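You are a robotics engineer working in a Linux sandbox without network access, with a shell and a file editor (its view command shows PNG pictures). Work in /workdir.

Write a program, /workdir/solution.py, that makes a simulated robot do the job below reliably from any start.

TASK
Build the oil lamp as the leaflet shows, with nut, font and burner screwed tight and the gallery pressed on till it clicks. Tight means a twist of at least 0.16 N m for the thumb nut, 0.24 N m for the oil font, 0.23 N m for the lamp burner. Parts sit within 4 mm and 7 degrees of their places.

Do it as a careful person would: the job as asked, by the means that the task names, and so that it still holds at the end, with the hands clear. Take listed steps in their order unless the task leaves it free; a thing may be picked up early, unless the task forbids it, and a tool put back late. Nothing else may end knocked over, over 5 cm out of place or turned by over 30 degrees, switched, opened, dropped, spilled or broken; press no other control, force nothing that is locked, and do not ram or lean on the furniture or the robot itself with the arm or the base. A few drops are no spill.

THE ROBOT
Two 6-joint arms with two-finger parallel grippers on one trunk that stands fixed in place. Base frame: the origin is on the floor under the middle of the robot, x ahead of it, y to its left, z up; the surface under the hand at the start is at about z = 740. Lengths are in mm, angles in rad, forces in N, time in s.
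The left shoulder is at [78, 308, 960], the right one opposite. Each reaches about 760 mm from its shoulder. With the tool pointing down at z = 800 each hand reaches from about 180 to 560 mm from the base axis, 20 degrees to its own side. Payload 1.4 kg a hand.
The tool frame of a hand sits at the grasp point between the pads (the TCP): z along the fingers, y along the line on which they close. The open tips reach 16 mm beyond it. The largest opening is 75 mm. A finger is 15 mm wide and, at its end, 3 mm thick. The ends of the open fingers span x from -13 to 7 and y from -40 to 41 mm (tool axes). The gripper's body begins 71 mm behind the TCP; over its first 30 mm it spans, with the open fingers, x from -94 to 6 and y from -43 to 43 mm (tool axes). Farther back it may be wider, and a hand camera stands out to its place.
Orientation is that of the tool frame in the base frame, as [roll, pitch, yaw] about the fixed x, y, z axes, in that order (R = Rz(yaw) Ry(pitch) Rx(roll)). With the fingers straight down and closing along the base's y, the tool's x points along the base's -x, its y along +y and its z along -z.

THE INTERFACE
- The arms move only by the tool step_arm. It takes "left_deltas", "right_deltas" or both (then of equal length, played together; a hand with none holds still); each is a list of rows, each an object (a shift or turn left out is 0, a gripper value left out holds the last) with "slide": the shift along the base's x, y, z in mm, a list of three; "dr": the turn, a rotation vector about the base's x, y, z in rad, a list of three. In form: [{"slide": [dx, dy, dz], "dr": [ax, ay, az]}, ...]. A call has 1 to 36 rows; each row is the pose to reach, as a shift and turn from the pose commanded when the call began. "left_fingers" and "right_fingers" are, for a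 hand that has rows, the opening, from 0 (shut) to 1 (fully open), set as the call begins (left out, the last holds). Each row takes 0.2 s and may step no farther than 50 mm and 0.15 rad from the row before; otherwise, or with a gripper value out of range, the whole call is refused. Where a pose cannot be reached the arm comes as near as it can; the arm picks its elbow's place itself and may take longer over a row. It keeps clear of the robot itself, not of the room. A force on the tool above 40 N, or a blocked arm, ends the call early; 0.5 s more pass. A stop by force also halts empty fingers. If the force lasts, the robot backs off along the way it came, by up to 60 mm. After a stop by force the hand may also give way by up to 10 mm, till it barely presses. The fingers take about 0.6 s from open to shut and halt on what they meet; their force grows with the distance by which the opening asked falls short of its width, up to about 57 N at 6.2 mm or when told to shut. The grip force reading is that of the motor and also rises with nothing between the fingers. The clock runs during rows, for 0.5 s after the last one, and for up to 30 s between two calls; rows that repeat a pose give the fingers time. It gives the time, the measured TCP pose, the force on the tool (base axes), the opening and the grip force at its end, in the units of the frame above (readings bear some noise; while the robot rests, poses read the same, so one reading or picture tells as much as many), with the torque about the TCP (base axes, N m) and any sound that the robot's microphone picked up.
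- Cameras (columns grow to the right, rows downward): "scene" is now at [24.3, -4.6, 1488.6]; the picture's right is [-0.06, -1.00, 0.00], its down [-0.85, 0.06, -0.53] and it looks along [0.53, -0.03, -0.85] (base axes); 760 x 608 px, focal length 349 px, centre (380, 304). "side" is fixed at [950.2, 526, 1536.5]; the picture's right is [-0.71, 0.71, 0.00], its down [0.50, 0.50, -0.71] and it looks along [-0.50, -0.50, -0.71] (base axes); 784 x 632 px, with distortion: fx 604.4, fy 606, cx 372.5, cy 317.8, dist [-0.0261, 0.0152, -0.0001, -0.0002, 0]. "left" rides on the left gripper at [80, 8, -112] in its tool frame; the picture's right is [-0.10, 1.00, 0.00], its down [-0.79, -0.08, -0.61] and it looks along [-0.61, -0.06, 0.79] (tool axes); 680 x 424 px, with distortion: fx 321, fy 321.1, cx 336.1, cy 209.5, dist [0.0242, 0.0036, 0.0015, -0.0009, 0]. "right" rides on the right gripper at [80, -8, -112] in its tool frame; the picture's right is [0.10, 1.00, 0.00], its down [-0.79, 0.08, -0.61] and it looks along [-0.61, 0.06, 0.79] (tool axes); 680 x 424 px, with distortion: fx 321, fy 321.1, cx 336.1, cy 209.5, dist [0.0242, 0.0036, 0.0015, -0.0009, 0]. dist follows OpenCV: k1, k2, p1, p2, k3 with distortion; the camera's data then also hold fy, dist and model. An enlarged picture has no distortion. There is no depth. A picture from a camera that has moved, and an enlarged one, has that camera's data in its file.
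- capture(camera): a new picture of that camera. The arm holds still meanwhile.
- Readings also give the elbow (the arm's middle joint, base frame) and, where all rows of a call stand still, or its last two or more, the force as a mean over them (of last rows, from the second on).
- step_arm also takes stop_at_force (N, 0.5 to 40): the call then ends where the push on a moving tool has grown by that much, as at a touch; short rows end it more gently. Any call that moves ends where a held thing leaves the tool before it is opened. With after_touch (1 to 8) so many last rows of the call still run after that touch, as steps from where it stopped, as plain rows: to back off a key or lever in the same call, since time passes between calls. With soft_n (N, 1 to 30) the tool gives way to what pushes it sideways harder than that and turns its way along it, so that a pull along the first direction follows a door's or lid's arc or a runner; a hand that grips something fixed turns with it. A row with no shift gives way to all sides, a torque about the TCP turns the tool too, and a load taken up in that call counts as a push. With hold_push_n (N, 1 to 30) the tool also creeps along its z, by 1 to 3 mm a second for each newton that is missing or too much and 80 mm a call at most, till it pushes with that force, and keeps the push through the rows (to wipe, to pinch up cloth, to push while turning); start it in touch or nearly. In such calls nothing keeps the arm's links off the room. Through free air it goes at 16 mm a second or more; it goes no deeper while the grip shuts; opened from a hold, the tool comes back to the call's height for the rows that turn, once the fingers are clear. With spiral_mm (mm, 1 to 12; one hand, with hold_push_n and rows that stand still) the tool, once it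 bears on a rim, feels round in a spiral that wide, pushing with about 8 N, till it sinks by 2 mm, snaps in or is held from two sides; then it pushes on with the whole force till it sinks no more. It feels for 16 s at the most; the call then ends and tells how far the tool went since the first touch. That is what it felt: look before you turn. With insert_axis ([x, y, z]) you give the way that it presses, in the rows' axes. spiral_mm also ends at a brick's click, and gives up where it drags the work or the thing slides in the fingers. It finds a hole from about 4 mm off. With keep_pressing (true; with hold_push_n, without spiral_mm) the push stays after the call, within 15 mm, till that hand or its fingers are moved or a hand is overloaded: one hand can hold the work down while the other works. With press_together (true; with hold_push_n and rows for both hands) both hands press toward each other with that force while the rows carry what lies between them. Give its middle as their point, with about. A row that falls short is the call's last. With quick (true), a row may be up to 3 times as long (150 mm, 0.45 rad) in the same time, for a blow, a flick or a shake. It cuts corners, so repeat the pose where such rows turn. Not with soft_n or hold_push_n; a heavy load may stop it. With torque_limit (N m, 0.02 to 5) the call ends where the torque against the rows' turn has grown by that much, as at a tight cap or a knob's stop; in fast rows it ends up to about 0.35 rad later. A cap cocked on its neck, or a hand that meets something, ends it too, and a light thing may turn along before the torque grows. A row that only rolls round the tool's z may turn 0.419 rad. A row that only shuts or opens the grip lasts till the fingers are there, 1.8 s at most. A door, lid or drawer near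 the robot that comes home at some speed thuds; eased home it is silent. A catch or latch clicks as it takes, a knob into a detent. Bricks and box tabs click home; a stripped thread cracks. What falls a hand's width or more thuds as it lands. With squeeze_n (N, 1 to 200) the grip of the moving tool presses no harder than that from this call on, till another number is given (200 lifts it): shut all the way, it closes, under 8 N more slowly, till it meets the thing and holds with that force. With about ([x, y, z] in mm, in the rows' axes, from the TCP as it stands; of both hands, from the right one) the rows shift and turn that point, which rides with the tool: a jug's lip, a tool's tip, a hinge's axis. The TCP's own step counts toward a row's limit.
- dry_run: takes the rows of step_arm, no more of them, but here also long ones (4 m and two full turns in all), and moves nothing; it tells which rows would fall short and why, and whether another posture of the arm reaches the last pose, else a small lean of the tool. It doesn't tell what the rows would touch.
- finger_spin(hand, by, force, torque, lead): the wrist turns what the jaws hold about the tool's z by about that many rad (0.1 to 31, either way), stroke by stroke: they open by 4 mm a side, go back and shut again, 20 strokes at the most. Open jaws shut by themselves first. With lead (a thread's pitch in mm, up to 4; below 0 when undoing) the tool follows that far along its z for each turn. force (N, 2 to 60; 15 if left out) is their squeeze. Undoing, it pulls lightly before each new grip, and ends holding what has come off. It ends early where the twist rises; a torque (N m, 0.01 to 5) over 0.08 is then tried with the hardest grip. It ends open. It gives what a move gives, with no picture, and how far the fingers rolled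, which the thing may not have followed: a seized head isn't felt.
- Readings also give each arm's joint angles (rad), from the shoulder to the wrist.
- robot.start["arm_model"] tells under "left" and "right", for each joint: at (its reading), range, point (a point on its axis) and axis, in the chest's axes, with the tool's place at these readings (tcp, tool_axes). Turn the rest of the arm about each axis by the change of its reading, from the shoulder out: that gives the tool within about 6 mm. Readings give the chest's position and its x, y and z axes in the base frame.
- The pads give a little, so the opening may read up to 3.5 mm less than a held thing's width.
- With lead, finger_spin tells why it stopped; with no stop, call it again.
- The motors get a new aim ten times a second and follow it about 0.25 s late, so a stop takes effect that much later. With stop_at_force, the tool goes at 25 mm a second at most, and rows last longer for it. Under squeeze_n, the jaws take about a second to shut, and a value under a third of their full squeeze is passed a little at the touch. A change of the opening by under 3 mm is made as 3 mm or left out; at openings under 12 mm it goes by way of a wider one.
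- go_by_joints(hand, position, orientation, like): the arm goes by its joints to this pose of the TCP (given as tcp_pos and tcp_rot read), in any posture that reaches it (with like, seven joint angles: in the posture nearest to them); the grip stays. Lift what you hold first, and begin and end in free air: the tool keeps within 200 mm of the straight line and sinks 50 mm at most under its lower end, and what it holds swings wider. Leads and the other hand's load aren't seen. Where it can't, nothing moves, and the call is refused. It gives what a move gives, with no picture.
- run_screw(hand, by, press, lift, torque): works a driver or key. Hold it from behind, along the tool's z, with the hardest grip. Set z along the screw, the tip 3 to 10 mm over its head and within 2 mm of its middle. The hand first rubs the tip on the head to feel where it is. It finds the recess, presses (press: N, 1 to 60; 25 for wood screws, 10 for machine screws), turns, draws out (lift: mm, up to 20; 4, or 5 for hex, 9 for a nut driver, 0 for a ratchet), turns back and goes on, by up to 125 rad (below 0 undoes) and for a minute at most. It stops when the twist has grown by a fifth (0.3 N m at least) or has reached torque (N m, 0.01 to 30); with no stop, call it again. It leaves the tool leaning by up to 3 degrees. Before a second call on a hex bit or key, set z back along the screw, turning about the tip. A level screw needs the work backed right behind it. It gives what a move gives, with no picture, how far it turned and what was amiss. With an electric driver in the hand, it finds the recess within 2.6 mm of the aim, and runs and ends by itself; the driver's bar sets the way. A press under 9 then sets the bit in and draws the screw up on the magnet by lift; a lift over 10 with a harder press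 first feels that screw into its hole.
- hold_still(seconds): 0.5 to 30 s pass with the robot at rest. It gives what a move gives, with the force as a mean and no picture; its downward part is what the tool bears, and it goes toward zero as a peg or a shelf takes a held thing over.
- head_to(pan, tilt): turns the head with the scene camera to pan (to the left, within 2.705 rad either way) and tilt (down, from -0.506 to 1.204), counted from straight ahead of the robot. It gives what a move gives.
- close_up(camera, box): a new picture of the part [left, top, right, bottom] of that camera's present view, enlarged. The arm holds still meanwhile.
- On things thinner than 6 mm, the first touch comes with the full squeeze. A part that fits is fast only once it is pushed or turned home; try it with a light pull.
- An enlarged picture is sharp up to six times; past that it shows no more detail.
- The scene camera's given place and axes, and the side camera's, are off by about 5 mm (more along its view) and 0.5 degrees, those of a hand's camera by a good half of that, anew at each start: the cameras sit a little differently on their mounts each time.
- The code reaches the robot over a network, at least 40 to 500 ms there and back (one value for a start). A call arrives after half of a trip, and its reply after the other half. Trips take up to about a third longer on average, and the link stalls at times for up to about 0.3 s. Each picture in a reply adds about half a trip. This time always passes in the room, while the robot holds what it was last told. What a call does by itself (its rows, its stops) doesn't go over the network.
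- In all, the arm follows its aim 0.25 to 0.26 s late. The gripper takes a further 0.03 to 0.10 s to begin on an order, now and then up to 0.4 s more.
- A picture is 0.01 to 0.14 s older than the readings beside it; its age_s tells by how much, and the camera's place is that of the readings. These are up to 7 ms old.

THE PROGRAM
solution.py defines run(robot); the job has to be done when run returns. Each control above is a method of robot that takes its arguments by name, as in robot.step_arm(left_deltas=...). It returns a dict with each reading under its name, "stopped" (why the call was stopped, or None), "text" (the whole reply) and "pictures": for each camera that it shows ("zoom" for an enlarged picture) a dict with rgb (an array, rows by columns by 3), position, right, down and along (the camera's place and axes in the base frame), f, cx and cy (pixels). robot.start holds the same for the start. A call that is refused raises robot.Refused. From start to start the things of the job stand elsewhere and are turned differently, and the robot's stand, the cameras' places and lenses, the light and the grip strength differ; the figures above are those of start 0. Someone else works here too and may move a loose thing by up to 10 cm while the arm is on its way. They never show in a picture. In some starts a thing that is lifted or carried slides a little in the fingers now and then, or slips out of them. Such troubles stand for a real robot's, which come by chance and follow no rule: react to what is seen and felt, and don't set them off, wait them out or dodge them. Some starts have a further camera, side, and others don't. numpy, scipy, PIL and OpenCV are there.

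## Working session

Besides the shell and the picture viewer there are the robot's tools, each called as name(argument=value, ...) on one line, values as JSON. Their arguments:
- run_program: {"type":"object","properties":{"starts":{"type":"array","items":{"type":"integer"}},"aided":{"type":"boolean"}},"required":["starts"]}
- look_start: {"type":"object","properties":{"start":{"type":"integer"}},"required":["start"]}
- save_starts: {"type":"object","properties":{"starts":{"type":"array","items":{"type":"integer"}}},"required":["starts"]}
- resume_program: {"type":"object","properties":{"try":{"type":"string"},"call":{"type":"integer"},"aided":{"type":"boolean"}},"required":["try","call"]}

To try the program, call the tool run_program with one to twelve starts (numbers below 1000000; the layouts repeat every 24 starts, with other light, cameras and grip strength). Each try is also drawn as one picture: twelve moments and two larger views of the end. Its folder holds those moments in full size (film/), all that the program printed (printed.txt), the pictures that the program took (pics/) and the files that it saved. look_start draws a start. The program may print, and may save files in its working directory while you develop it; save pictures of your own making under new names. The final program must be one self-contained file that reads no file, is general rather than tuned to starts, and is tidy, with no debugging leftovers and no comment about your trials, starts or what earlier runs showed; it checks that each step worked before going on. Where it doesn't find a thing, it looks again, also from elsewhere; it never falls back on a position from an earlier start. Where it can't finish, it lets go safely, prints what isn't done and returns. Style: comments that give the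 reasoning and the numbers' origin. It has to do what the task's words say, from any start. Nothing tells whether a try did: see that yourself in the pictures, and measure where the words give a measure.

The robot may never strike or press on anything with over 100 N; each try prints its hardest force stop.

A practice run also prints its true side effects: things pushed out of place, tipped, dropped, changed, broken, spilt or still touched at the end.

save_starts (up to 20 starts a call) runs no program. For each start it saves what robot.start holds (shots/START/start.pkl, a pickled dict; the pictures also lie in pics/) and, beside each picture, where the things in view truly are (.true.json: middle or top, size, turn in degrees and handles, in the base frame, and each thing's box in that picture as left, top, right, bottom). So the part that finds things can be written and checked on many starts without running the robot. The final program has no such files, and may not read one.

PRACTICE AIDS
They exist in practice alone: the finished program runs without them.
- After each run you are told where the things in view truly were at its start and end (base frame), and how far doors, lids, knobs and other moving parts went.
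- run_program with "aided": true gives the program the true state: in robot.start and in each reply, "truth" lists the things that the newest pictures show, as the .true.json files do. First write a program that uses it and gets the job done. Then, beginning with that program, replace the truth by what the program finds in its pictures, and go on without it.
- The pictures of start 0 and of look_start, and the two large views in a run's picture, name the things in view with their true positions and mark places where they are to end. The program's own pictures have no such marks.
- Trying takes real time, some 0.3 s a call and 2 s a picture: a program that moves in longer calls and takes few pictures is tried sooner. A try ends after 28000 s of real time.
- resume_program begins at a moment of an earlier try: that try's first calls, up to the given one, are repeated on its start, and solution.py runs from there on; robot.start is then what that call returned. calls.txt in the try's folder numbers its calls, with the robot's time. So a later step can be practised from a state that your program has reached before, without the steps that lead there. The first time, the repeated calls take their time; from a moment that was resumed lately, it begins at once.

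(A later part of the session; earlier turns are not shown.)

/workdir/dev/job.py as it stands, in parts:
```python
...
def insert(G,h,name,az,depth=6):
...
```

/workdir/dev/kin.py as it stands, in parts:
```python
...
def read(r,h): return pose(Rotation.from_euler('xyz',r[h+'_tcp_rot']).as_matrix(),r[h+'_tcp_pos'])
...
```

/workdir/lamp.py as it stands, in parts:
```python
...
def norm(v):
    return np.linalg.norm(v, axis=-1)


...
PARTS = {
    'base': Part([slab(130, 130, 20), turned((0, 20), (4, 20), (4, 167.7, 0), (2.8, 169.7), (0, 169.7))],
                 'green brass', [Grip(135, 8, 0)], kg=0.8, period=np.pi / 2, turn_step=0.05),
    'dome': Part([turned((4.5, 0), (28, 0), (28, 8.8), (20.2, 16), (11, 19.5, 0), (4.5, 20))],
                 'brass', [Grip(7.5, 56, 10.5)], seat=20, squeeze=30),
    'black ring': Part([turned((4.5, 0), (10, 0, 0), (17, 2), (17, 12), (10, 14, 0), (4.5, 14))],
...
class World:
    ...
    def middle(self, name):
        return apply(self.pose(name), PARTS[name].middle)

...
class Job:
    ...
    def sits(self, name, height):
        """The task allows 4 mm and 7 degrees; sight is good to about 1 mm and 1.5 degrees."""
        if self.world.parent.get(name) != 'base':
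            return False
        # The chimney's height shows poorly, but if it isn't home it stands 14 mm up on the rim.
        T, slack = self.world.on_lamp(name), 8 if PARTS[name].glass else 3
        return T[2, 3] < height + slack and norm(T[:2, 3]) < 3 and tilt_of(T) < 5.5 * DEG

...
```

run_program(starts=[92,93,73,74,79,80,82,83,77,81,75,76], aided=true)

```text
start 92: the program ran to its end; ended at 1816 s after 1254 calls; force stops 0; side effects: none; picture: runs/036_start92/film.png
truly, at the start (base frame, mm): lamp base middle [399.0, 176.0, 824.0], turned 151.0 degrees; foot dome middle [342.0, 444.0, 750.0], turned -25.0 degrees; black ring middle [413.0, -57.0, 747.0], turned 135.0 degrees; lamp stem middle [512.0, 339.0, 759.0], turned 59.0 degrees; brass ring middle [372.0, 376.0, 746.0], turned 15.0 degrees; glass bead middle [285.0, 38.0, 752.0], turned -165.0 degrees; brass cup middle [313.0, -159.0, 747.0], turned 158.0 degrees; shade holder middle [545.0, -190.0, 753.0], turned 66.0 degrees; round wick middle [553.0, 481.0, 752.0], turned -178.0 degrees; flame spreader middle [347.0, -228.0, 754.0], turned 78.0 degrees; glass chimney middle [589.0, 265.0, 796.0], turned -28.0 degrees; lamp shade middle [542.0, 592.0, 778.0], turned -151.0 degrees; shade crown middle [592.0, 93.0, 749.0], turned 15.0 degrees; thumb nut middle [229.0, 299.0, 746.0], turned 172.0 degrees; oil font middle [242.0, 177.0, 776.0], turned 173.0 degrees; lamp burner middle [482.0, -41.0, 760.0], turned 83.0 degrees
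truly, at the end (base frame, mm): lamp base middle [343.0, 42.0, 824.0], turned 122.0 degrees; foot dome middle [343.0, 42.0, 770.0], turned -107.0 degrees; black ring middle [343.0, 42.0, 787.0], turned 145.0 degrees; lamp stem middle [343.0, 42.0, 813.0], turned 1.0 degrees; brass ring middle [343.0, 42.0, 838.0], turned -45.0 degrees; glass bead middle [342.0, 42.0, 856.0], turned -177.0 degrees; brass cup middle [343.0, 41.0, 875.0], turned 168.0 degrees; shade holder middle [343.0, 42.0, 959.0], turned 132.0 degrees; round wick middle [343.0, 42.0, 986.0], turned 120.0 degrees; flame spreader middle [342.0, 42.0, 999.0], turned 120.0 degrees; glass chimney middle [343.0, 42.0, 1038.0], turned -66.0 degrees; lamp shade middle [343.0, 42.0, 1002.0], turned 138.0 degrees; shade crown middle [344.0, 42.0, 1043.0], turned 2.0 degrees; thumb nut middle [343.0, 42.0, 889.0], turned 153.0 degrees; oil font middle [343.0, 42.0, 932.0], turned 149.0 degrees; lamp burner middle [343.0, 47.0, 979.0], turned 88.0 degrees
The lamp is built.
calls 1254 t 1815.7 MB 423

start 93: the program ran to its end; ended at 1834 s after 1443 calls; force stops 0; side effects: none; picture: runs/036_start93/film.png
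truly, at the start (base frame, mm): lamp base middle [535.0, 123.0, 824.0], turned -89.0 degrees; foot dome middle [335.0, 83.0, 750.0], turned 4.0 degrees; black ring middle [414.0, 130.0, 747.0], turned -144.0 degrees; lamp stem middle [664.0, 273.0, 759.0], turned 133.0 degrees; brass ring middle [626.0, 552.0, 746.0], turned -129.0 degrees; glass bead middle [619.0, -163.0, 752.0], turned -86.0 degrees; brass cup middle [348.0, 194.0, 747.0], turned -179.0 degrees; shade holder middle [508.0, -280.0, 753.0], turned -96.0 degrees; round wick middle [565.0, 278.0, 752.0], turned 105.0 degrees; flame spreader middle [515.0, -4.0, 754.0], turned -121.0 degrees; glass chimney middle [377.0, 286.0, 796.0], turned 47.0 degrees; lamp shade middle [469.0, 495.0, 778.0], turned -30.0 degrees; shade crown middle [451.0, -110.0, 749.0], turned -64.0 degrees; thumb nut middle [354.0, 407.0, 746.0], turned 72.0 degrees; oil font middle [713.0, 120.0, 776.0], turned 134.0 degrees; lamp burner middle [339.0, -306.0, 760.0], turned -36.0 degrees
truly, at the end (base frame, mm): lamp base middle [374.0, 19.0, 824.0], turned -113.0 degrees; foot dome middle [373.0, 19.0, 770.0], turned 6.0 degrees; black ring middle [373.0, 19.0, 787.0], turned -176.0 degrees; lamp stem middle [373.0, 19.0, 813.0], turned 99.0 degrees; brass ring middle [374.0, 19.0, 838.0], turned 144.0 degrees; glass bead middle [373.0, 19.0, 856.0], turned -52.0 degrees; brass cup middle [373.0, 19.0, 875.0], turned 158.0 degrees; shade holder middle [374.0, 18.0, 959.0], turned 110.0 degrees; round wick middle [374.0, 19.0, 986.0], turned 68.0 degrees; flame spreader middle [373.0, 19.0, 999.0], turned -109.0 degrees; glass chimney middle [373.0, 18.0, 1038.0], turned 12.0 degrees; lamp shade middle [373.0, 20.0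, 1002.0], turned -99.0 degrees; shade crown middle [373.0, 20.0, 1043.0], turned -42.0 degrees; thumb nut middle [374.0, 19.0, 889.0], turned 2.0 degrees; oil font middle [374.0, 19.0, 932.0], turned 110.0 degrees; lamp burner middle [378.0, 23.0, 979.0], turned 36.0 degrees
The lamp is built.
calls 1443 t 1833.8 MB 422

start 73: the program ran to its end; ended at 1869 s after 1354 calls; force stops 0; side effects: none; picture: runs/036_start73/film.png
truly, at the start (base frame, mm): lamp base middle [466.0, 24.0, 824.0], turned -92.0 degrees; foot dome middle [392.0, 341.0, 750.0], turned 164.0 degrees; black ring middle [274.0, -213.0, 747.0], turned 14.0 degrees; lamp stem middle [487.0, 357.0, 759.0], turned -67.0 degrees; brass ring middle [270.0, 334.0, 746.0], turned 10.0 degrees; glass bead middle [410.0, -399.0, 752.0], turned -46.0 degrees; brass cup middle [358.0, -161.0, 747.0], turned -140.0 degrees; shade holder middle [579.0, -234.0, 753.0], turned -86.0 degrees; round wick middle [440.0, 231.0, 752.0], turned -9.0 degrees; flame spreader middle [610.0, 42.0, 754.0], turned -176.0 degrees; glass chimney middle [299.0, 63.0, 796.0], turned -67.0 degrees; lamp shade middle [694.0, 222.0, 778.0], turned 77.0 degrees; shade crown middle [451.0, -103.0, 749.0], turned -128.0 degrees; thumb nut middle [671.0, 398.0, 746.0], turned 7.0 degrees; oil font middle [440.0, 158.0, 776.0], turned 14.0 degrees; lamp burner middle [397.0, -304.0, 760.0], turned 132.0 degrees
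truly, at the end (base frame, mm): lamp base middle [416.0, 5.0, 824.0], turned -108.0 degrees; foot dome middle [416.0, 5.0, 770.0], turned 125.0 degrees; black ring middle [416.0, 5.0, 787.0], turned 38.0 degrees; lamp stem middle [416.0, 5.0, 813.0], turned -106.0 degrees; brass ring middle [415.0, 5.0, 838.0], turned -101.0 degrees; glass bead middle [415.0, 4.0, 856.0], turned -2.0 degrees; brass cup middle [416.0, 5.0, 875.0], turned -173.0 degrees; shade holder middle [415.0, 5.0, 959.0], turned -118.0 degrees; round wick middle [415.0, 5.0, 986.0], turned -39.0 degrees; flame spreader middle [415.0, 5.0, 999.0], turned 176.0 degrees; glass chimney middle [415.0, 4.0, 1038.0], turned -85.0 degrees; lamp shade middle [417.0, 6.0, 1002.0], turned 49.0 degrees; shade crown middle [416.0, 6.0, 1043.0], turned -123.0 degrees; thumb nut middle [416.0, 5.0, 889.0], turned -50.0 degrees; oil font middle [416.0, 5.0, 932.0], turned -4.0 degrees; lamp burner middle [410.0, 6.0, 979.0], turned 168.0 degrees
The lamp is built.
calls 1354 t 1868.1 MB 423

start 74: the program ran to its end; ended at 2062 s after 1355 calls; force stops 0; side effects: none; picture: runs/036_start74/film.png
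truly, at the start (base frame, mm): lamp base middle [545.0, 199.0, 824.0], turned 173.0 degrees; foot dome middle [391.0, 219.0, 750.0], turned -89.0 degrees; black ring middle [603.0, -79.0, 747.0], turned -171.0 degrees; lamp stem middle [372.0, 373.0, 759.0], turned 97.0 degrees; brass ring middle [495.0, 502.0, 746.0], turned -54.0 degrees; glass bead middle [355.0, -74.0, 752.0], turned 172.0 degrees; brass cup middle [414.0, -2.0, 747.0], turned -96.0 degrees; shade holder middle [621.0, -240.0, 753.0], turned 95.0 degrees; round wick middle [352.0, 438.0, 752.0], turned -118.0 degrees; flame spreader middle [535.0, 56.0, 754.0], turned -48.0 degrees; glass chimney middle [678.0, 100.0, 796.0], turned 108.0 degrees; lamp shade middle [617.0, 408.0, 778.0], turned 18.0 degrees; shade crown middle [306.0, -226.0, 749.0], turned -66.0 degrees; thumb nut middle [436.0, 467.0, 746.0], turned 0.0 degrees; oil font middle [376.0, 94.0, 776.0], turned 124.0 degrees; lamp burner middle [484.0, -53.0, 760.0], turned -86.0 degrees
truly, at the end (base frame, mm): lamp base middle [384.0, 50.0, 824.0], turned 146.0 degrees; foot dome middle [384.0, 50.0, 770.0], turned -146.0 degrees; black ring middle [384.0, 50.0, 787.0], turned -161.0 degrees; lamp stem middle [384.0, 50.0, 813.0], turned 27.0 degrees; brass ring middle [385.0, 50.0, 838.0], turned -132.0 degrees; glass bead middle [384.0, 50.0, 856.0], turned 171.0 degrees; brass cup middle [384.0, 50.0, 875.0], turned -107.0 degrees; shade holder middle [385.0, 49.0, 959.0], turned 40.0 degrees; round wick middle [384.0, 50.0, 986.0], turned -177.0 degrees; flame spreader middle [384.0, 50.0, 999.0], turned -50.0 degrees; glass chimney middle [384.0, 49.0, 1038.0], turned 94.0 degrees; lamp shade middle [384.0, 48.0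, 1002.0], turned -31.0 degrees; shade crown middle [384.0, 47.0, 1043.0], turned -38.0 degrees; thumb nut middle [384.0, 50.0, 889.0], turned -96.0 degrees; oil font middle [384.0, 50.0, 932.0], turned 112.0 degrees; lamp burner middle [381.0, 45.0, 979.0], turned -124.0 degrees
The lamp is built.
calls 1355 t 2061.4 MB 421

start 79: the program ran to its end; ended at 1928 s after 1439 calls; force stops 0; side effects: none; picture: runs/036_start79/film.png
truly, at the start (base frame, mm): lamp base middle [628.0, 58.0, 824.0], turned -86.0 degrees; foot dome middle [635.0, 221.0, 750.0], turned 174.0 degrees; black ring middle [416.0, -121.0, 747.0], turned -45.0 degrees; lamp stem middle [584.0, 348.0, 759.0], turned 24.0 degrees; brass ring middle [490.0, 59.0, 746.0], turned -69.0 degrees; glass bead middle [345.0, -6.0, 752.0], turned 110.0 degrees; brass cup middle [444.0, -257.0, 747.0], turned 71.0 degrees; shade holder middle [596.0, -303.0, 753.0], turned 107.0 degrees; round wick middle [501.0, 149.0, 752.0], turned 10.0 degrees; flame spreader middle [548.0, -48.0, 754.0], turned -74.0 degrees; glass chimney middle [450.0, 202.0, 796.0], turned -89.0 degrees; lamp shade middle [716.0, 370.0, 778.0], turned -4.0 degrees; shade crown middle [347.0, -342.0, 749.0], turned 1.0 degrees; thumb nut middle [391.0, 321.0, 746.0], turned 153.0 degrees; oil font middle [335.0, 82.0, 776.0], turned 92.0 degrees; lamp burner middle [484.0, -48.0, 760.0], turned 87.0 degrees
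truly, at the end (base frame, mm): lamp base middle [381.0, 5.0, 824.0], turned -124.0 degrees; foot dome middle [381.0, 6.0, 770.0], turned 136.0 degrees; black ring middle [381.0, 5.0, 787.0], turned -28.0 degrees; lamp stem middle [381.0, 6.0, 813.0], turned -25.0 degrees; brass ring middle [382.0, 6.0, 838.0], turned -35.0 degrees; glass bead middle [381.0, 5.0, 856.0], turned 119.0 degrees; brass cup middle [382.0, 6.0, 875.0], turned 116.0 degrees; shade holder middle [381.0, 6.0, 959.0], turned 88.0 degrees; round wick middle [382.0, 6.0, 986.0], turned -25.0 degrees; flame spreader middle [381.0, 6.0, 999.0], turned -38.0 degrees; glass chimney middle [382.0, 6.0, 1038.0], turned -121.0 degrees; lamp shade middle [382.0, 6.0, 1002.0], turned -61.0 degrees; shade crown middle [382.0, 7.0, 1043.0], turned 78.0 degrees; thumb nut middle [381.0, 5.0, 889.0], turned 79.0 degrees; oil font middle [381.0, 5.0, 932.0], turned 81.0 degrees; lamp burner middle [383.0, 11.0, 979.0], turned 77.0 degrees
88 Trouble: the bead is not where it should be. @ site_base/move_aside/fetch/take/pick/check
The lamp is built.
calls 1439 t 1927.6 MB 417

start 80: the program ran to its end; ended at 1643 s after 1292 calls; force stops 0; side effects: none; picture: runs/036_start80/film.png
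truly, at the start (base frame, mm): lamp base middle [426.0, 9.0, 824.0], turned -6.0 degrees; foot dome middle [630.0, 107.0, 750.0], turned 84.0 degrees; black ring middle [319.0, -160.0, 747.0], turned -172.0 degrees; lamp stem middle [475.0, 401.0, 759.0], turned 83.0 degrees; brass ring middle [274.0, -69.0, 746.0], turned -176.0 degrees; glass bead middle [326.0, -446.0, 752.0], turned -32.0 degrees; brass cup middle [549.0, -20.0, 747.0], turned 180.0 degrees; shade holder middle [598.0, -326.0, 753.0], turned -139.0 degrees; round wick middle [310.0, 319.0, 752.0], turned 125.0 degrees; flame spreader middle [627.0, -77.0, 754.0], turned 47.0 degrees; glass chimney middle [308.0, 59.0, 796.0], turned -40.0 degrees; lamp shade middle [691.0, 288.0, 778.0], turned 44.0 degrees; shade crown middle [453.0, -174.0, 749.0], turned -166.0 degrees; thumb nut middle [344.0, 138.0, 746.0], turned -148.0 degrees; oil font middle [484.0, 177.0, 776.0], turned -52.0 degrees; lamp burner middle [638.0, -15.0, 760.0], turned 70.0 degrees
truly, at the end (base frame, mm): lamp base middle [428.0, 12.0, 824.0], turned -9.0 degrees; foot dome middle [428.0, 11.0, 770.0], turned 40.0 degrees; black ring middle [428.0, 11.0, 787.0], turned -150.0 degrees; lamp stem middle [428.0, 11.0, 813.0], turned 28.0 degrees; brass ring middle [429.0, 12.0, 838.0], turned -153.0 degrees; glass bead middle [428.0, 12.0, 856.0], turned 35.0 degrees; brass cup middle [428.0, 12.0, 875.0], turned 169.0 degrees; shade holder middle [429.0, 12.0, 959.0], turned 108.0 degrees; flame spreader middle [429.0, 12.0, 999.0], turned 64.0 degrees; glass chimney middle [428.0, 12.0, 1038.0], turned -58.0 degrees; lamp shade middle [430.0, 11.0, 1002.0], turned 3.0 degrees; shade crown middle [429.0, 10.0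, 1043.0], turned -175.0 degrees; thumb nut middle [428.0, 12.0, 889.0], turned 169.0 degrees; oil font middle [428.0, 12.0, 932.0], turned -82.0 degrees; lamp burner middle [430.0, 17.0, 979.0], turned 69.0 degrees; chimney gallery middle [428.0, 12.0, 985.0], turned 172.0 degrees
The lamp is built.
calls 1292 t 1642.9 MB 419

start 82: the program ran to its end; ended at 1974 s after 1297 calls; force stops 0; side effects: none; picture: runs/036_start82/film.png
truly, at the start (base frame, mm): lamp base middle [372.0, 123.0, 824.0], turned 169.0 degrees; foot dome middle [327.0, 287.0, 750.0], turned 42.0 degrees; black ring middle [587.0, -6.0, 747.0], turned -71.0 degrees; lamp stem middle [245.0, 316.0, 759.0], turned 120.0 degrees; brass ring middle [325.0, 423.0, 746.0], turned -174.0 degrees; glass bead middle [263.0, -265.0, 752.0], turned -112.0 degrees; brass cup middle [526.0, 86.0, 747.0], turned -123.0 degrees; shade holder middle [530.0, -188.0, 753.0], turned -31.0 degrees; round wick middle [428.0, 399.0, 752.0], turned 57.0 degrees; flame spreader middle [437.0, 235.0, 754.0], turned -13.0 degrees; glass chimney middle [557.0, 228.0, 796.0], turned 73.0 degrees; lamp shade middle [621.0, 353.0, 778.0], turned -89.0 degrees; shade crown middle [342.0, -88.0, 749.0], turned 89.0 degrees; thumb nut middle [520.0, 459.0, 746.0], turned -53.0 degrees; oil font middle [495.0, 326.0, 776.0], turned -175.0 degrees; lamp burner middle [422.0, -320.0, 760.0], turned -105.0 degrees
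truly, at the end (base frame, mm): lamp base middle [359.0, 59.0, 824.0], turned 169.0 degrees; foot dome middle [358.0, 60.0, 770.0], turned 9.0 degrees; black ring middle [359.0, 60.0, 787.0], turned -54.0 degrees; lamp stem middle [359.0, 60.0, 813.0], turned 74.0 degrees; brass ring middle [359.0, 60.0, 838.0], turned 100.0 degrees; glass bead middle [359.0, 60.0, 856.0], turned 22.0 degrees; brass cup middle [358.0, 60.0, 875.0], turned -147.0 degrees; shade holder middle [359.0, 60.0, 959.0], turned 44.0 degrees; round wick middle [359.0, 59.0, 986.0], turned 10.0 degrees; flame spreader middle [358.0, 59.0, 999.0], turned -37.0 degrees; glass chimney middle [359.0, 59.0, 1038.0], turned 49.0 degrees; lamp shade middle [360.0, 59.0, 1002.0], turned -122.0 degrees; shade crown middle [359.0, 58.0, 1043.0], turned 79.0 degrees; thumb nut middle [359.0, 59.0, 889.0], turned -138.0 degrees; oil font middle [359.0, 59.0, 932.0], turned 141.0 degrees; lamp burner middle [359.0, 54.0, 979.0], turned -86.0 degrees
248 Trouble: the bead is not where it should be. @ add/fetch/take/pick/check
The lamp is built.
calls 1297 t 1973.7 MB 423

start 83: the program ran to its end; ended at 1802 s after 1431 calls; force stops 0; side effects: none; picture: runs/036_start83/film.png
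truly, at the start (base frame, mm): lamp base middle [478.0, 40.0, 824.0], turned -90.0 degrees; foot dome middle [297.0, 212.0, 750.0], turned 155.0 degrees; black ring middle [385.0, -180.0, 747.0], turned 107.0 degrees; lamp stem middle [314.0, 322.0, 759.0], turned -78.0 degrees; brass ring middle [461.0, 300.0, 746.0], turned -129.0 degrees; glass bead middle [305.0, -126.0, 752.0], turned 94.0 degrees; brass cup middle [386.0, 208.0, 747.0], turned 22.0 degrees; shade holder middle [567.0, -358.0, 753.0], turned 130.0 degrees; round wick middle [551.0, 144.0, 752.0], turned 168.0 degrees; flame spreader middle [247.0, -48.0, 754.0], turned -145.0 degrees; glass chimney middle [372.0, 32.0, 796.0], turned -3.0 degrees; lamp shade middle [569.0, 281.0, 778.0], turned 13.0 degrees; shade crown middle [494.0, -204.0, 749.0], turned -110.0 degrees; thumb nut middle [506.0, 416.0, 746.0], turned 119.0 degrees; oil font middle [617.0, 26.0, 776.0], turned -49.0 degrees; lamp burner middle [358.0, -38.0, 760.0], turned -175.0 degrees
truly, at the end (base frame, mm): lamp base middle [376.0, 22.0, 824.0], turned -91.0 degrees; foot dome middle [376.0, 22.0, 770.0], turned 133.0 degrees; black ring middle [377.0, 22.0, 787.0], turned 125.0 degrees; lamp stem middle [376.0, 22.0, 813.0], turned -157.0 degrees; brass ring middle [377.0, 22.0, 838.0], turned -176.0 degrees; glass bead middle [377.0, 22.0, 856.0], turned 115.0 degrees; brass cup middle [377.0, 22.0, 875.0], turned -2.0 degrees; shade holder middle [376.0, 23.0, 959.0], turned 34.0 degrees; round wick middle [376.0, 22.0, 986.0], turned 143.0 degrees; flame spreader middle [377.0, 22.0, 999.0], turned -113.0 degrees; glass chimney middle [376.0, 23.0, 1038.0], turned -2.0 degrees; lamp shade middle [377.0, 23.0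, 1002.0], turned 35.0 degrees; shade crown middle [377.0, 23.0, 1043.0], turned -78.0 degrees; thumb nut middle [376.0, 22.0, 889.0], turned 39.0 degrees; oil font middle [376.0, 22.0, 932.0], turned -61.0 degrees; lamp burner middle [371.0, 24.0, 979.0], turned 155.0 degrees
98 Trouble: the left arm stopped: stopped in row 12 (left hand): the held thing left the tool; the commanded pose is now the measured one. @ site_base/set_down/hop/follow/send
1285 Trouble: the left arm stopped: stopped in row 6 (left hand): the held thing left the tool; the commanded pose is now the measured one. @ add/put_on/bring_near/travel/sweep/follow/send
1317 Trouble: the left arm stopped: stopped in row 1 (left hand): the held thing left the tool; the commanded pose is now the measured one. @ add/put_on/bring_near/travel/sweep/follow/send
The lamp is built.
calls 1431 t 1801.6 MB 420

start 77: the program ran to its end; ended at 1723 s after 1314 calls; force stops 0; side effects: none; picture: runs/036_start77/film.png
truly, at the start (base frame, mm): lamp base middle [394.0, 198.0, 824.0], turned 125.0 degrees; foot dome middle [289.0, 373.0, 750.0], turned -148.0 degrees; black ring middle [277.0, 23.0, 747.0], turned -145.0 degrees; lamp stem middle [251.0, 228.0, 759.0], turned -100.0 degrees; brass ring middle [388.0, 394.0, 746.0], turned 110.0 degrees; glass bead middle [353.0, 22.0, 752.0], turned -118.0 degrees; brass cup middle [243.0, -72.0, 747.0], turned -126.0 degrees; shade holder middle [547.0, -111.0, 753.0], turned 175.0 degrees; round wick middle [336.0, 577.0, 752.0], turned 78.0 degrees; flame spreader middle [449.0, -140.0, 754.0], turned -104.0 degrees; glass chimney middle [267.0, 479.0, 796.0], turned 179.0 degrees; lamp shade middle [652.0, 465.0, 778.0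], turned -114.0 degrees; shade crown middle [421.0, -62.0, 749.0], turned -96.0 degrees; thumb nut middle [356.0, 508.0, 746.0], turned -43.0 degrees; oil font middle [587.0, 188.0, 776.0], turned -54.0 degrees; lamp burner middle [334.0, -48.0, 760.0], turned -179.0 degrees
truly, at the end (base frame, mm): lamp base middle [336.0, 64.0, 824.0], turned 112.0 degrees; foot dome middle [336.0, 65.0, 770.0], turned 107.0 degrees; black ring middle [337.0, 64.0, 787.0], turned -145.0 degrees; lamp stem middle [336.0, 64.0, 813.0], turned -123.0 degrees; brass ring middle [336.0, 64.0, 838.0], turned 53.0 degrees; glass bead middle [336.0, 65.0, 856.0], turned -96.0 degrees; brass cup middle [336.0, 64.0, 875.0], turned -93.0 degrees; shade holder middle [336.0, 64.0, 959.0], turned -137.0 degrees; round wick middle [336.0, 64.0, 986.0], turned 8.0 degrees; flame spreader middle [336.0, 64.0, 999.0], turned -68.0 degrees; glass chimney middle [336.0, 64.0, 1038.0], turned 91.0 degrees; lamp shade middle [338.0, 64.0, 1002.0], turned -170.0 degrees; shade crown middle [337.0, 65.0, 1043.0], turned -74.0 degrees; thumb nut middle [336.0, 64.0, 889.0], turned -140.0 degrees; oil font middle [336.0, 64.0, 932.0], turned -78.0 degrees; lamp burner middle [331.0, 66.0, 979.0], turned 168.0 degrees
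The lamp is built.
calls 1314 t 1722.8 MB 423

start 81: the program ran to its end; ended at 2381 s after 1653 calls; force stops 0; side effects: none; picture: runs/036_start81/film.png
truly, at the start (base frame, mm): lamp base middle [710.0, 98.0, 824.0], turned -104.0 degrees; foot dome middle [574.0, 148.0, 750.0], turned 167.0 degrees; black ring middle [641.0, -196.0, 747.0], turned 46.0 degrees; lamp stem middle [504.0, 143.0, 759.0], turned 84.0 degrees; brass ring middle [442.0, 160.0, 746.0], turned -77.0 degrees; glass bead middle [475.0, -94.0, 752.0], turned 150.0 degrees; brass cup middle [396.0, -183.0, 747.0], turned 82.0 degrees; shade holder middle [648.0, -346.0, 753.0], turned -109.0 degrees; round wick middle [480.0, 239.0, 752.0], turned 63.0 degrees; flame spreader middle [527.0, 57.0, 754.0], turned -63.0 degrees; glass chimney middle [425.0, 474.0, 796.0], turned 111.0 degrees; lamp shade middle [659.0, 324.0, 778.0], turned 4.0 degrees; shade crown middle [738.0, -183.0, 749.0], turned 42.0 degrees; thumb nut middle [644.0, 445.0, 746.0], turned -172.0 degrees; oil font middle [524.0, 357.0, 776.0], turned 58.0 degrees; lamp burner middle [396.0, 53.0, 760.0], turned -141.0 degrees
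truly, at the end (base frame, mm): lamp base middle [422.0, 37.0, 824.0], turned -126.0 degrees; foot dome middle [422.0, 37.0, 770.0], turned 142.0 degrees; black ring middle [421.0, 37.0, 787.0], turned 78.0 degrees; lamp stem middle [422.0, 38.0, 813.0], turned 71.0 degrees; brass ring middle [422.0, 37.0, 838.0], turned -92.0 degrees; glass bead middle [422.0, 37.0, 856.0], turned 173.0 degrees; brass cup middle [421.0, 38.0, 875.0], turned 102.0 degrees; shade holder middle [421.0, 37.0, 959.0], turned -169.0 degrees; round wick middle [422.0, 37.0, 986.0], turned -51.0 degrees; flame spreader middle [422.0, 38.0, 999.0], turned -53.0 degrees; glass chimney middle [421.0, 37.0, 1038.0], turned 53.0 degrees; lamp shade middle [422.0, 38.0, 1002.0], turned -26.0 degrees; shade crown middle [423.0, 39.0, 1043.0], turned 73.0 degrees; thumb nut middle [422.0, 37.0, 889.0], turned 121.0 degrees; oil font middle [422.0, 37.0, 932.0], turned 4.0 degrees; lamp burner middle [416.0, 37.0, 979.0], turned -174.0 degrees
76 Trouble: the wick is no longer where it was. @ site_base/move_aside/set_down/check
759 Trouble: the left arm stopped: stopped in row 7 (left hand): the held thing left the tool; the commanded pose is now the measured one. @ add/put_on/bring_near/travel/sweep/follow/send
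831 Trouble: the right arm stopped: stopped in row 4 (right hand): the held thing left the tool; the commanded pose is now the measured one. @ add/put_on/travel/sweep/follow/send
The lamp is built.
calls 1653 t 2380.3 MB 422

start 75: the program ran to its end; ended at 1619 s after 1337 calls; force stops 0; side effects: none; picture: runs/036_start75/film.png
truly, at the start (base frame, mm): lamp base middle [411.0, 117.0, 824.0], turned 169.0 degrees; foot dome middle [341.0, 260.0, 750.0], turned -63.0 degrees; black ring middle [608.0, 201.0, 747.0], turned 127.0 degrees; lamp stem middle [423.0, 603.0, 759.0], turned -115.0 degrees; brass ring middle [540.0, 461.0, 746.0], turned -4.0 degrees; glass bead middle [551.0, 312.0, 752.0], turned 67.0 degrees; brass cup middle [636.0, 126.0, 747.0], turned -166.0 degrees; shade holder middle [583.0, -171.0, 753.0], turned 9.0 degrees; round wick middle [395.0, 500.0, 752.0], turned 124.0 degrees; flame spreader middle [538.0, -20.0, 754.0], turned -175.0 degrees; glass chimney middle [515.0, 399.0, 796.0], turned -82.0 degrees; lamp shade middle [673.0, 452.0, 778.0], turned 25.0 degrees; shade crown middle [418.0, -243.0, 749.0], turned 105.0 degrees; thumb nut middle [444.0, 234.0, 746.0], turned 95.0 degrees; oil font middle [685.0, 289.0, 776.0], turned -148.0 degrees; lamp burner middle [415.0, -39.0, 760.0], turned -50.0 degrees
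truly, at the end (base frame, mm): lamp base middle [378.0, 14.0, 824.0], turned 142.0 degrees; foot dome middle [377.0, 14.0, 770.0], turned -90.0 degrees; black ring middle [377.0, 14.0, 787.0], turned 101.0 degrees; lamp stem middle [377.0, 14.0, 813.0], turned 158.0 degrees; brass ring middle [377.0, 13.0, 838.0], turned -66.0 degrees; glass bead middle [377.0, 14.0, 856.0], turned 28.0 degrees; brass cup middle [378.0, 14.0, 875.0], turned 166.0 degrees; shade holder middle [378.0, 14.0, 959.0], turned -177.0 degrees; round wick middle [377.0, 14.0, 986.0], turned 53.0 degrees; flame spreader middle [377.0, 14.0, 999.0], turned -166.0 degrees; glass chimney middle [378.0, 13.0, 1038.0], turned -128.0 degrees; lamp shade middle [380.0, 14.0, 1002.0], turned -23.0 degrees; shade crown middle [380.0, 14.0, 1043.0], turned 146.0 degrees; thumb nut middle [378.0, 14.0, 889.0], turned 50.0 degrees; oil font middle [378.0, 14.0, 932.0], turned 171.0 degrees; lamp burner middle [381.0, 9.0, 979.0], turned -54.0 degrees
The lamp is built.
calls 1337 t 1618.6 MB 421

start 76: the program ran to its end; ended at 1862 s after 1332 calls; force stops 0; side effects: none; picture: runs/036_start76/film.png
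truly, at the start (base frame, mm): lamp base middle [541.0, 111.0, 824.0], turned -172.0 degrees; foot dome middle [381.0, 343.0, 750.0], turned -178.0 degrees; black ring middle [614.0, -63.0, 747.0], turned 58.0 degrees; lamp stem middle [362.0, 509.0, 759.0], turned -30.0 degrees; brass ring middle [280.0, 77.0, 746.0], turned 40.0 degrees; glass bead middle [480.0, 252.0, 752.0], turned -21.0 degrees; brass cup middle [290.0, 203.0, 747.0], turned 29.0 degrees; shade holder middle [589.0, -193.0, 753.0], turned -83.0 degrees; round wick middle [437.0, 395.0, 752.0], turned 3.0 degrees; flame spreader middle [693.0, 116.0, 754.0], turned 129.0 degrees; glass chimney middle [521.0, 379.0, 796.0], turned -131.0 degrees; lamp shade middle [670.0, 494.0, 778.0], turned 92.0 degrees; shade crown middle [317.0, -280.0, 749.0], turned 56.0 degrees; thumb nut middle [367.0, 169.0, 746.0], turned 55.0 degrees; oil font middle [568.0, 254.0, 776.0], turned 106.0 degrees; lamp burner middle [372.0, 70.0, 760.0], turned 6.0 degrees
truly, at the end (base frame, mm): lamp base middle [386.0, -6.0, 824.0], turned 163.0 degrees; foot dome middle [386.0, -6.0, 770.0], turned 132.0 degrees; black ring middle [386.0, -6.0, 787.0], turned 86.0 degrees; lamp stem middle [386.0, -6.0, 813.0], turned -119.0 degrees; brass ring middle [386.0, -5.0, 838.0], turned 16.0 degrees; glass bead middle [386.0, -5.0, 856.0], turned -57.0 degrees; brass cup middle [386.0, -5.0, 875.0], turned -85.0 degrees; shade holder middle [386.0, -6.0, 959.0], turned -62.0 degrees; round wick middle [386.0, -6.0, 986.0], turned -37.0 degrees; flame spreader middle [386.0, -6.0, 999.0], turned 100.0 degrees; glass chimney middle [386.0, -6.0, 1038.0], turned -177.0 degrees; lamp shade middle [387.0, -7.0, 1002.0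], turned 33.0 degrees; shade crown middle [386.0, -6.0, 1043.0], turned 84.0 degrees; thumb nut middle [386.0, -6.0, 889.0], turned 10.0 degrees; oil font middle [386.0, -6.0, 932.0], turned 67.0 degrees; lamp burner middle [392.0, -6.0, 979.0], turned -6.0 degrees
The lamp is built.
calls 1332 t 1861.2 MB 422
```

```bash
cd /workdir; cp lamp.py solution.py; ls runs | tail -12
```

```text
036_start73
036_start74
036_start75
036_start76
036_start77
036_start79
036_start80
036_start81
036_start82
036_start83
036_start92
036_start93
```

```bash
cd /workdir; cp lamp.py dev/lamp_036.py
for d in runs/036_*; do echo "== $d"; grep -h "TURN [a-z]* True" $d/log.txt | sed 's/true.*//' | cut -c12-200; grep -h -i "heard" $d/log.txt | sed 's/.* mv . [0-9]* //; s/F \[.*w [0-9.]* [0-9.]*//' | cut -c1-150; done
```

```text
== runs/036_start73
TURN nut True [12 12  2 15 12 10 18 40 43] med 0.09 2.46 z 144.3 yaw -60 
TURN font True [11  7 10 10 32 43 52] med 0.09 1.66 z 158.0 yaw -16 
TURN burner True [16 43 66] med 0.10 0.65 z 219.3 yaw 169 
add/press/follow/send/call  heard: snap
== runs/036_start74
TURN nut True [ 6  6 13 12 33 47] med 0.08 1.55 z 144.3 yaw -90 
TURN font True [16 11  5 19 12 33 38 49 49] med 0.12 2.05 z 157.8 yaw -2 
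TURN burner True [17 12 10 12 13 11 34 24 87 93] med 0.12 2.52 z 219.4 yaw -125 
add/press/follow/send/call  heard: snap
== runs/036_start75
TURN nut True [ 6  4 13 26 23 25 28 34 40] med 0.09 1.65 z 145.0 yaw -52 
TURN font True [11  9 11 13 26 35 47 49] med 0.11 1.76 z 158.0 yaw -35 
TURN burner True [11 22 17 44 52] med 0.11 1.25 z 220.0 yaw -55 
add/press/follow/send/call  heard: snap
== runs/036_start76
TURN nut True [ 9 10 12 16 27 26 56 55] med 0.08 1.73 z 144.7 yaw -49 
TURN font True [10 14  5  9 14 31 25 56 57] med 0.11 2.06 z 158.0 yaw -39 
TURN burner True [24 30 54 77] med 0.10 0.52 z 220.0 yaw -13 
add/press/follow/send/call  heard: snap
== runs/036_start77
TURN nut True [10  6 13 14 12 33 50] med 0.08 1.85 z 144.8 yaw -120 
TURN font True [39 43 47 66] med 0.10 0.53 z 158.0 yaw -25 
TURN burner True [27 31 51 76] med 0.10 0.52 z 219.3 yaw 167 
add/press/follow/send/call  heard: snap
== runs/036_start79
TURN nut True [12  9  4  7 10 21 32 42 30 47 61] med 0.11 2.43 z 144.7 yaw -117 
TURN font True [14 13 16 12 13 21 40 56 52] med 0.11 2.25 z 158.0 yaw -17 
TURN burner True [24 77 97] med 0.12 0.61 z 219.5 yaw 67 
add/press/follow/send/call  heard: snap
== runs/036_start80
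TURN nut True [ 9  4 18 10 14 12 16 22 24 30 28 29 35 40] med 0.10 3.16 z 144.9 yaw -45 
TURN font True [10 17 42 55 62] med 0.12 1.06 z 158.0 yaw -33 
TURN burner True [26 27 32 62 83] med 0.12 0.64 z 219.3 yaw 60 
add/press/follow/send/call  heard: snap
== runs/036_start81
TURN nut True [ 7 25 23 23 10 25 39 45] med 0.10 1.34 z 144.4 yaw -82 
TURN font True [ 11  10  11  25  29  35  42  50 103] med 0.12 1.62 z 157.9 yaw -45 
TURN burner True [  7  19  75 102] med 0.12 0.92 z 219.1 yaw 161 
add/press/follow/send/call  heard: snap
== runs/036_start82
TURN nut True [ 6  8  7 20 20 35 51] med 0.08 1.85 z 144.3 yaw -106 
TURN font True [47 64] med 0.12 0.13 z 157.6 yaw -49 
TURN burner True [15  6 10 12  2 55 55] med 0.11 1.85 z 219.2 yaw -95 
add/press/follow/send/call  heard: snap
== runs/036_start83
TURN nut True [ 3  6  9 27 23 18 23 41 51] med 0.09 1.84 z 144.6 yaw -96 
TURN font True [ 7 12 12 12 11 34 40 42 74 69] med 0.10 2.14 z 158.0 yaw -19 
TURN burner True [10 11 14 18 21 70 59] med 0.10 1.82 z 219.9 yaw 158 
add/press/follow/send/call  heard: snap
== runs/036_start92
TURN nut True [ 8 10  4 13  0 17 30 24 32 36] med 0.09 2.35 z 144.9 yaw -67 
TURN font True [ 9 10 13 13 14 15 39 43 54 68] med 0.13 2.34 z 158.0 yaw -32 
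TURN burner True [ 0 14  8 18 68 91] med 0.11 1.52 z 220.0 yaw 79 
add/press/follow/send/call  heard: snap
== runs/036_start93
TURN nut True [ 9  5  9 20 35 40] med 0.10 1.56 z 144.4 yaw -80 
TURN font True [ 7  7 16 13 20 47 53] med 0.09 1.86 z 157.8 yaw -19 
TURN burner True [12 15 31 53 59] med 0.12 1.06 z 219.7 yaw 12 
add/press/follow/send/call  heard: snap
```

```bash
cd /workdir; python - <<'E'
import re,glob,collections
import numpy as np
# line-up attempts per part, and seat errors as seen
tries=collections.defaultdict(list); sits=collections.defaultdict(list); Fmax=[]
for d in sorted(glob.glob('runs/036_*')):
    cur=None; n=0; fm=(0,'')
    for l in open(d+'/log.txt'):
        if ' PICK ' in l: cur=re.search(r'PICK (.*?) (left|right)',l).group(1); n=0
        if 'LOOK' in l and 'add/put_on/look_twice' in l: n+=1
        m=re.search(r'SITS (.*?) \[(.*?)\] \[(.*?)\]',l)
        if m:
            sits[m.group(1)].append([*map(float,m.group(2).split()),*map(float,m.group(3).split())])
            if n: tries[m.group(1)].append(n//2); n=0
        m=re.search(r' mv . \d+ (\S*) F \[(.*?)\]',l)
        if m:
            f=np.linalg.norm([*map(float,m.group(2).split())])
            if f>fm[0] and 'press' not in m.group(1): fm=(round(f,1),m.group(1),cur)
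    Fmax.append(fm)
for k in tries: 
    a=np.array(sits[k]); print(f'{k:11s}',tries[k],'xy max',np.hypot(a[:,0],a[:,1]).max().round(1),'z',a[:,2].min(),a[:,2].max(),'tilt max',np.hypot(a[:,3],a[:,4]).max().round(1))
print(*Fmax,sep='\n')
E
python - <<'E'
import sys; sys.path.insert(0,'/workdir')
import lamp
for n in lamp.ORDER: p=lamp.PARTS[n]; print(n,p.seat,p.rest,p.mouth,740+p.seat+p.middle[2])
E
```

```text
dome        [2, 2, 2, 2, 2, 2, 2, 2, 2, 2, 3, 2] xy max 0.6 z -1.7 -0.4 tilt max 1.5
black ring  [2, 2, 2, 2, 2, 2, 2, 2, 2, 2, 2, 2] xy max 0.4 z -1.4 0.3 tilt max 0.5
stem        [2, 2, 2, 2, 2, 2, 2, 2, 3, 2, 2, 2] xy max 0.9 z -1.7 -0.6 tilt max 0.6
brass ring  [2, 2, 2, 2, 2, 2, 2, 2, 2, 3, 2, 2] xy max 1.1 z -1.5 -0.5 tilt max 0.7
bead        [2, 2, 2, 2, 2, 2, 2, 2, 2, 2, 2, 2] xy max 0.8 z -1.4 -0.4 tilt max 1.6
cup         [2, 2, 2, 2, 2, 2, 2, 2, 2, 2, 2, 2] xy max 1.1 z -0.9 -0.1 tilt max 0.5
nut         [2, 2, 2, 2, 2, 2, 2, 2, 2, 2, 2, 2] xy max 0.6 z -1.2 6.8 tilt max 0.4
font        [2, 2, 4, 2, 2, 2, 2, 3, 2, 3, 2, 2] xy max 1.1 z -1.3 4.0 tilt max 0.4
holder      [2, 2, 2, 2, 2, 2, 2, 2, 2, 2, 2, 2] xy max 1.1 z -0.5 0.4 tilt max 0.3
burner      [2, 2, 2, 2, 2, 2, 2, 2, 2, 2, 2, 2] xy max 1.2 z -1.1 4.2 tilt max 0.8
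wick        [2, 2, 2, 2, 2, 2, 2, 2, 2, 2, 2, 2] xy max 1.4 z -0.5 0.3 tilt max 0.3
gallery     [2, 2, 2, 2, 2, 2, 2, 2, 2, 2, 2, 2] xy max 1.3 z 0.6 1.6 tilt max 0.8
spreader    [2, 2, 2, 2, 2, 2, 2, 2, 2, 2, 2, 2] xy max 1.5 z 0.1 0.8 tilt max 0.5
chimney     [1, 1, 1, 1, 1, 1, 1, 1, 1, 1, 1, 1] xy max 1.0 z -2.0 1.3 tilt max 0.7
shade       [1, 1, 1, 1, 1, 1, 1, 1, 1, 1, 1, 1] xy max 2.4 z -0.8 0.5 tilt max 0.4
crown       [1, 1, 2, 1, 1, 1, 1, 1, 1, 1, 1, 1] xy max 1.7 z -0.8 0.7 tilt max 0.4
(np.float64(15.4), 'add/fetch/take/pick/grasp/settle/glide/follow/send/call', 'nut')
(np.float64(16.5), 'prepare/calibrate/travel/sweep/follow/send/call', None)
(np.float64(15.2), 'prepare/calibrate/travel/sweep/follow/send/call', None)
(np.float64(16.6), 'add/fetch/take/pick/grasp/settle/glide/follow/send/call', 'crown')
(np.float64(14.4), 'add/fetch/take/pick/settle/glide/follow/send/call', 'shade')
(np.float64(13.8), 'add/fetch/take/pick/grasp/settle/glide/follow/send/call', 'shade')
(np.float64(14.7), 'add/screw/release/follow/send/call', 'burner')
(np.float64(16.6), 'add/fetch/take/pick/travel/sweep/follow/send/call', 'crown')
(np.float64(15.5), 'free_hands/release/follow/send/call', 'bead')
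(np.float64(14.9), 'add/fetch/take/pick/glide/follow/send/call', 'font')
(np.float64(14.8), 'prepare/calibrate/travel/sweep/follow/send/call', None)
(np.float64(14.8), 'add/fetch/take/pick/travel/sweep/follow/send/call', 'bead')
dome 22 22.0 170.0 772.0
black ring 42 42.0 170.0 789.0
stem 56 56.0 170.0 815.0
brass ring 94 94.0 170.0 840.0
bead 106 106.0 170.0 858.0
cup 130 130.0 170.0 877.05
nut 145 152 170.0 891.0
font 158 162 170.0 934.0
holder 208 208.0 230 960.85
burner 220 224 230 980.75
wick 236 236.0 261.5 988.0
gallery 236 236.0 260 987.0
spreader 247 247.0 261.5 1000.75
chimney 244 244.0 258 1040.1
shade 226 226.0 233.7 1004.0
crown 295 295.0 302 1044.5
```

```bash
cd /workdir; python - <<'E'
import re,glob,collections
import numpy as np
dev=collections.defaultdict(list); last=collections.defaultdict(list)
for d in sorted(glob.glob('runs/03[0-6]_*')):
    try: L=open(d+'/log.txt').read()
    except: continue
    seq=collections.defaultdict(list)
    for m in re.finditer(r'TURN (\w+) (True|False) \[([^\]]*)\] med (\S+)',L):
        n=m.group(1); seq[n]+=list(map(int,m.group(3).split()))
        if m.group(2)=='True':
            a=np.array(seq[n])-100*float(m.group(4)); dev[n]+=[(x,d[5:],k-len(a)) for k,x in enumerate(a[:-14])]; last[n].append(a[-5:].round().astype(int).tolist()); seq[n]=[]
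for n in dev:
    v=np.array([x[0] for x in dev[n]]); print(n,len(v),'std',v.std().round(1),'top',sorted(dev[n])[-8:]); print('   ',last[n])
E
grep -n "^SEATED\|^SLIPPING" lamp.py
```

```text
nut 3625 std 3.3 top [(np.float64(8.0), '030_start1010', -130), (np.float64(8.0), '030_start54', -69), (np.float64(8.0), '030_start59', -116), (np.float64(8.0), '030_start59', -31), (np.float64(8.0), '036_start76', -29), (np.float64(9.0), '030_start1017', -131), (np.float64(9.0), '031_start1039', -106), (np.float64(9.0), '036_start76', -127)]
    [[0, 10, 16, 32, 31], [5, 17, 14, 39, 35], [-4, 9, 10, 26, 43], [0, 7, 7, 22, 22], [-7, 8, 10, 33, 27], [6, 6, 6, 34, 38], [14, 11, 10, 55, 47], [1, 12, 21, 32, 31], [4, 2, 7, 23, 23], [3, 7, 18, 24, 25], [1, 1, 7, 30, 46], [19, 23, 11, 35, 41], [26, 22, 6, 49, 52], [0, 0, 5, 25, 33], [10, 10, 15, 26, 35], [-1, 5, 15, 23, 28], [5, 16, 12, 43, 37], [1, 12, 11, 25, 39], [1, 5, 18, 23, 40], [3, 1, 9, 31, 34], [-2, 5, 4, 25, 39], [14, 16, 19, 25, 31], [8, 19, 18, 48, 47], [5, 6, 4, 25, 42], [21, 31, 19, 36, 50], [20, 18, 19, 25, 30], [13, 0, 15, 29, 35], [-1, 12, 12, 27, 43], [14, 9, 14, 32, 42], [8, 21, 15, 23, 27], [-5, -1, 10, 25, 30]]
font 1458 std 3.8 top [(np.float64(9.0), '030_start59', -46), (np.float64(9.0), '031_start1039', -25), (np.float64(9.0), '031_start1041', -24), (np.float64(9.0), '036_start73', -18), (np.float64(9.0), '036_start81', -51), (np.float64(10.0), '030_start59', -47), (np.float64(10.0), '036_start75', -35), (np.float64(11.0), '031_start1039', -42)]
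    [[2, -3, 7, 35, 67], [22, 21, 34, 37, 61], [3, -10, 6, 34, 38], [21, 31, 32, 72, 94], [14, 25, 33, 44, 41], [17, 29, 33, 42, 36], [23, 31, 33, 65, 51], [8, 28, 33, 40, 59], [-1, 25, 34, 57, 67], [-3, 15, 29, 36, 41], [1, 7, 9, 43, 56], [-1, 2, 32, 37, 34], [13, 26, 27, 39, 42], [2, 18, 25, 39, 61], [7, 18, 27, 43, 35], [1, 1, 23, 34, 43], [0, 21, 26, 37, 37], [2, 15, 24, 36, 38], [3, 20, 14, 45, 46], [-9, 29, 33, 37, 56], [2, 10, 29, 45, 41], [-2, 5, 30, 43, 50], [17, 23, 30, 38, 91], [3, 10, 36, 35, 52], [24, 30, 32, 64, 59], [2, 26, 30, 41, 55], [7, 4, 11, 38, 44]]
burner 1484 std 3.6 top [(np.float64(7.0), '036_start73', -15), (np.float64(7.0), '036_start83', -23), (np.float64(7.0), '036_start93', -39), (np.float64(8.0), '031_start1036', -42), (np.float64(8.0), '031_start1039', -50), (np.float64(9.0), '030_start54', -62), (np.float64(9.0), '036_start93', -15), (np.float64(12.0), '036_start93', -18)]
    [[-1, 17, 21, 57, 79], [-5, -10, 1, 45, 79], [2, 1, 3, 45, 65], [-1, 30, 30, 53, 42], [-4, 6, 6, 94, 86], [-1, 2, 30, 41, 54], [-4, -5, 5, 54, 44], [-2, -1, -5, 35, 56], [-3, -2, 29, 37, 46], [2, 1, 19, 38, 72], [0, 1, 22, 41, 56], [-1, 16, 30, 37, 65], [-6, -3, -4, 44, 54], [2, 2, -2, 43, 48], [7, -1, 11, 41, 39], [-3, -1, 6, 33, 56], [-1, 22, 12, 75, 81], [0, 11, 6, 33, 41], [0, 14, 20, 44, 67], [-1, 17, 21, 41, 66], [2, -8, 12, 65, 85], [14, 15, 20, 50, 71], [-7, -5, 7, 63, 90], [-1, 1, -9, 44, 44], [4, 8, 11, 60, 49], [3, -3, 7, 57, 80], [0, 3, 19, 41, 47]]
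2199:SEATED = 0.12       # N m over the running friction, which wavers by 0.08: the part has met its seat
2200:SLIPPING = 10       # steps of 0.1 rad on the seat; the twist grows by 0.025 to 0.14 N m in each
```

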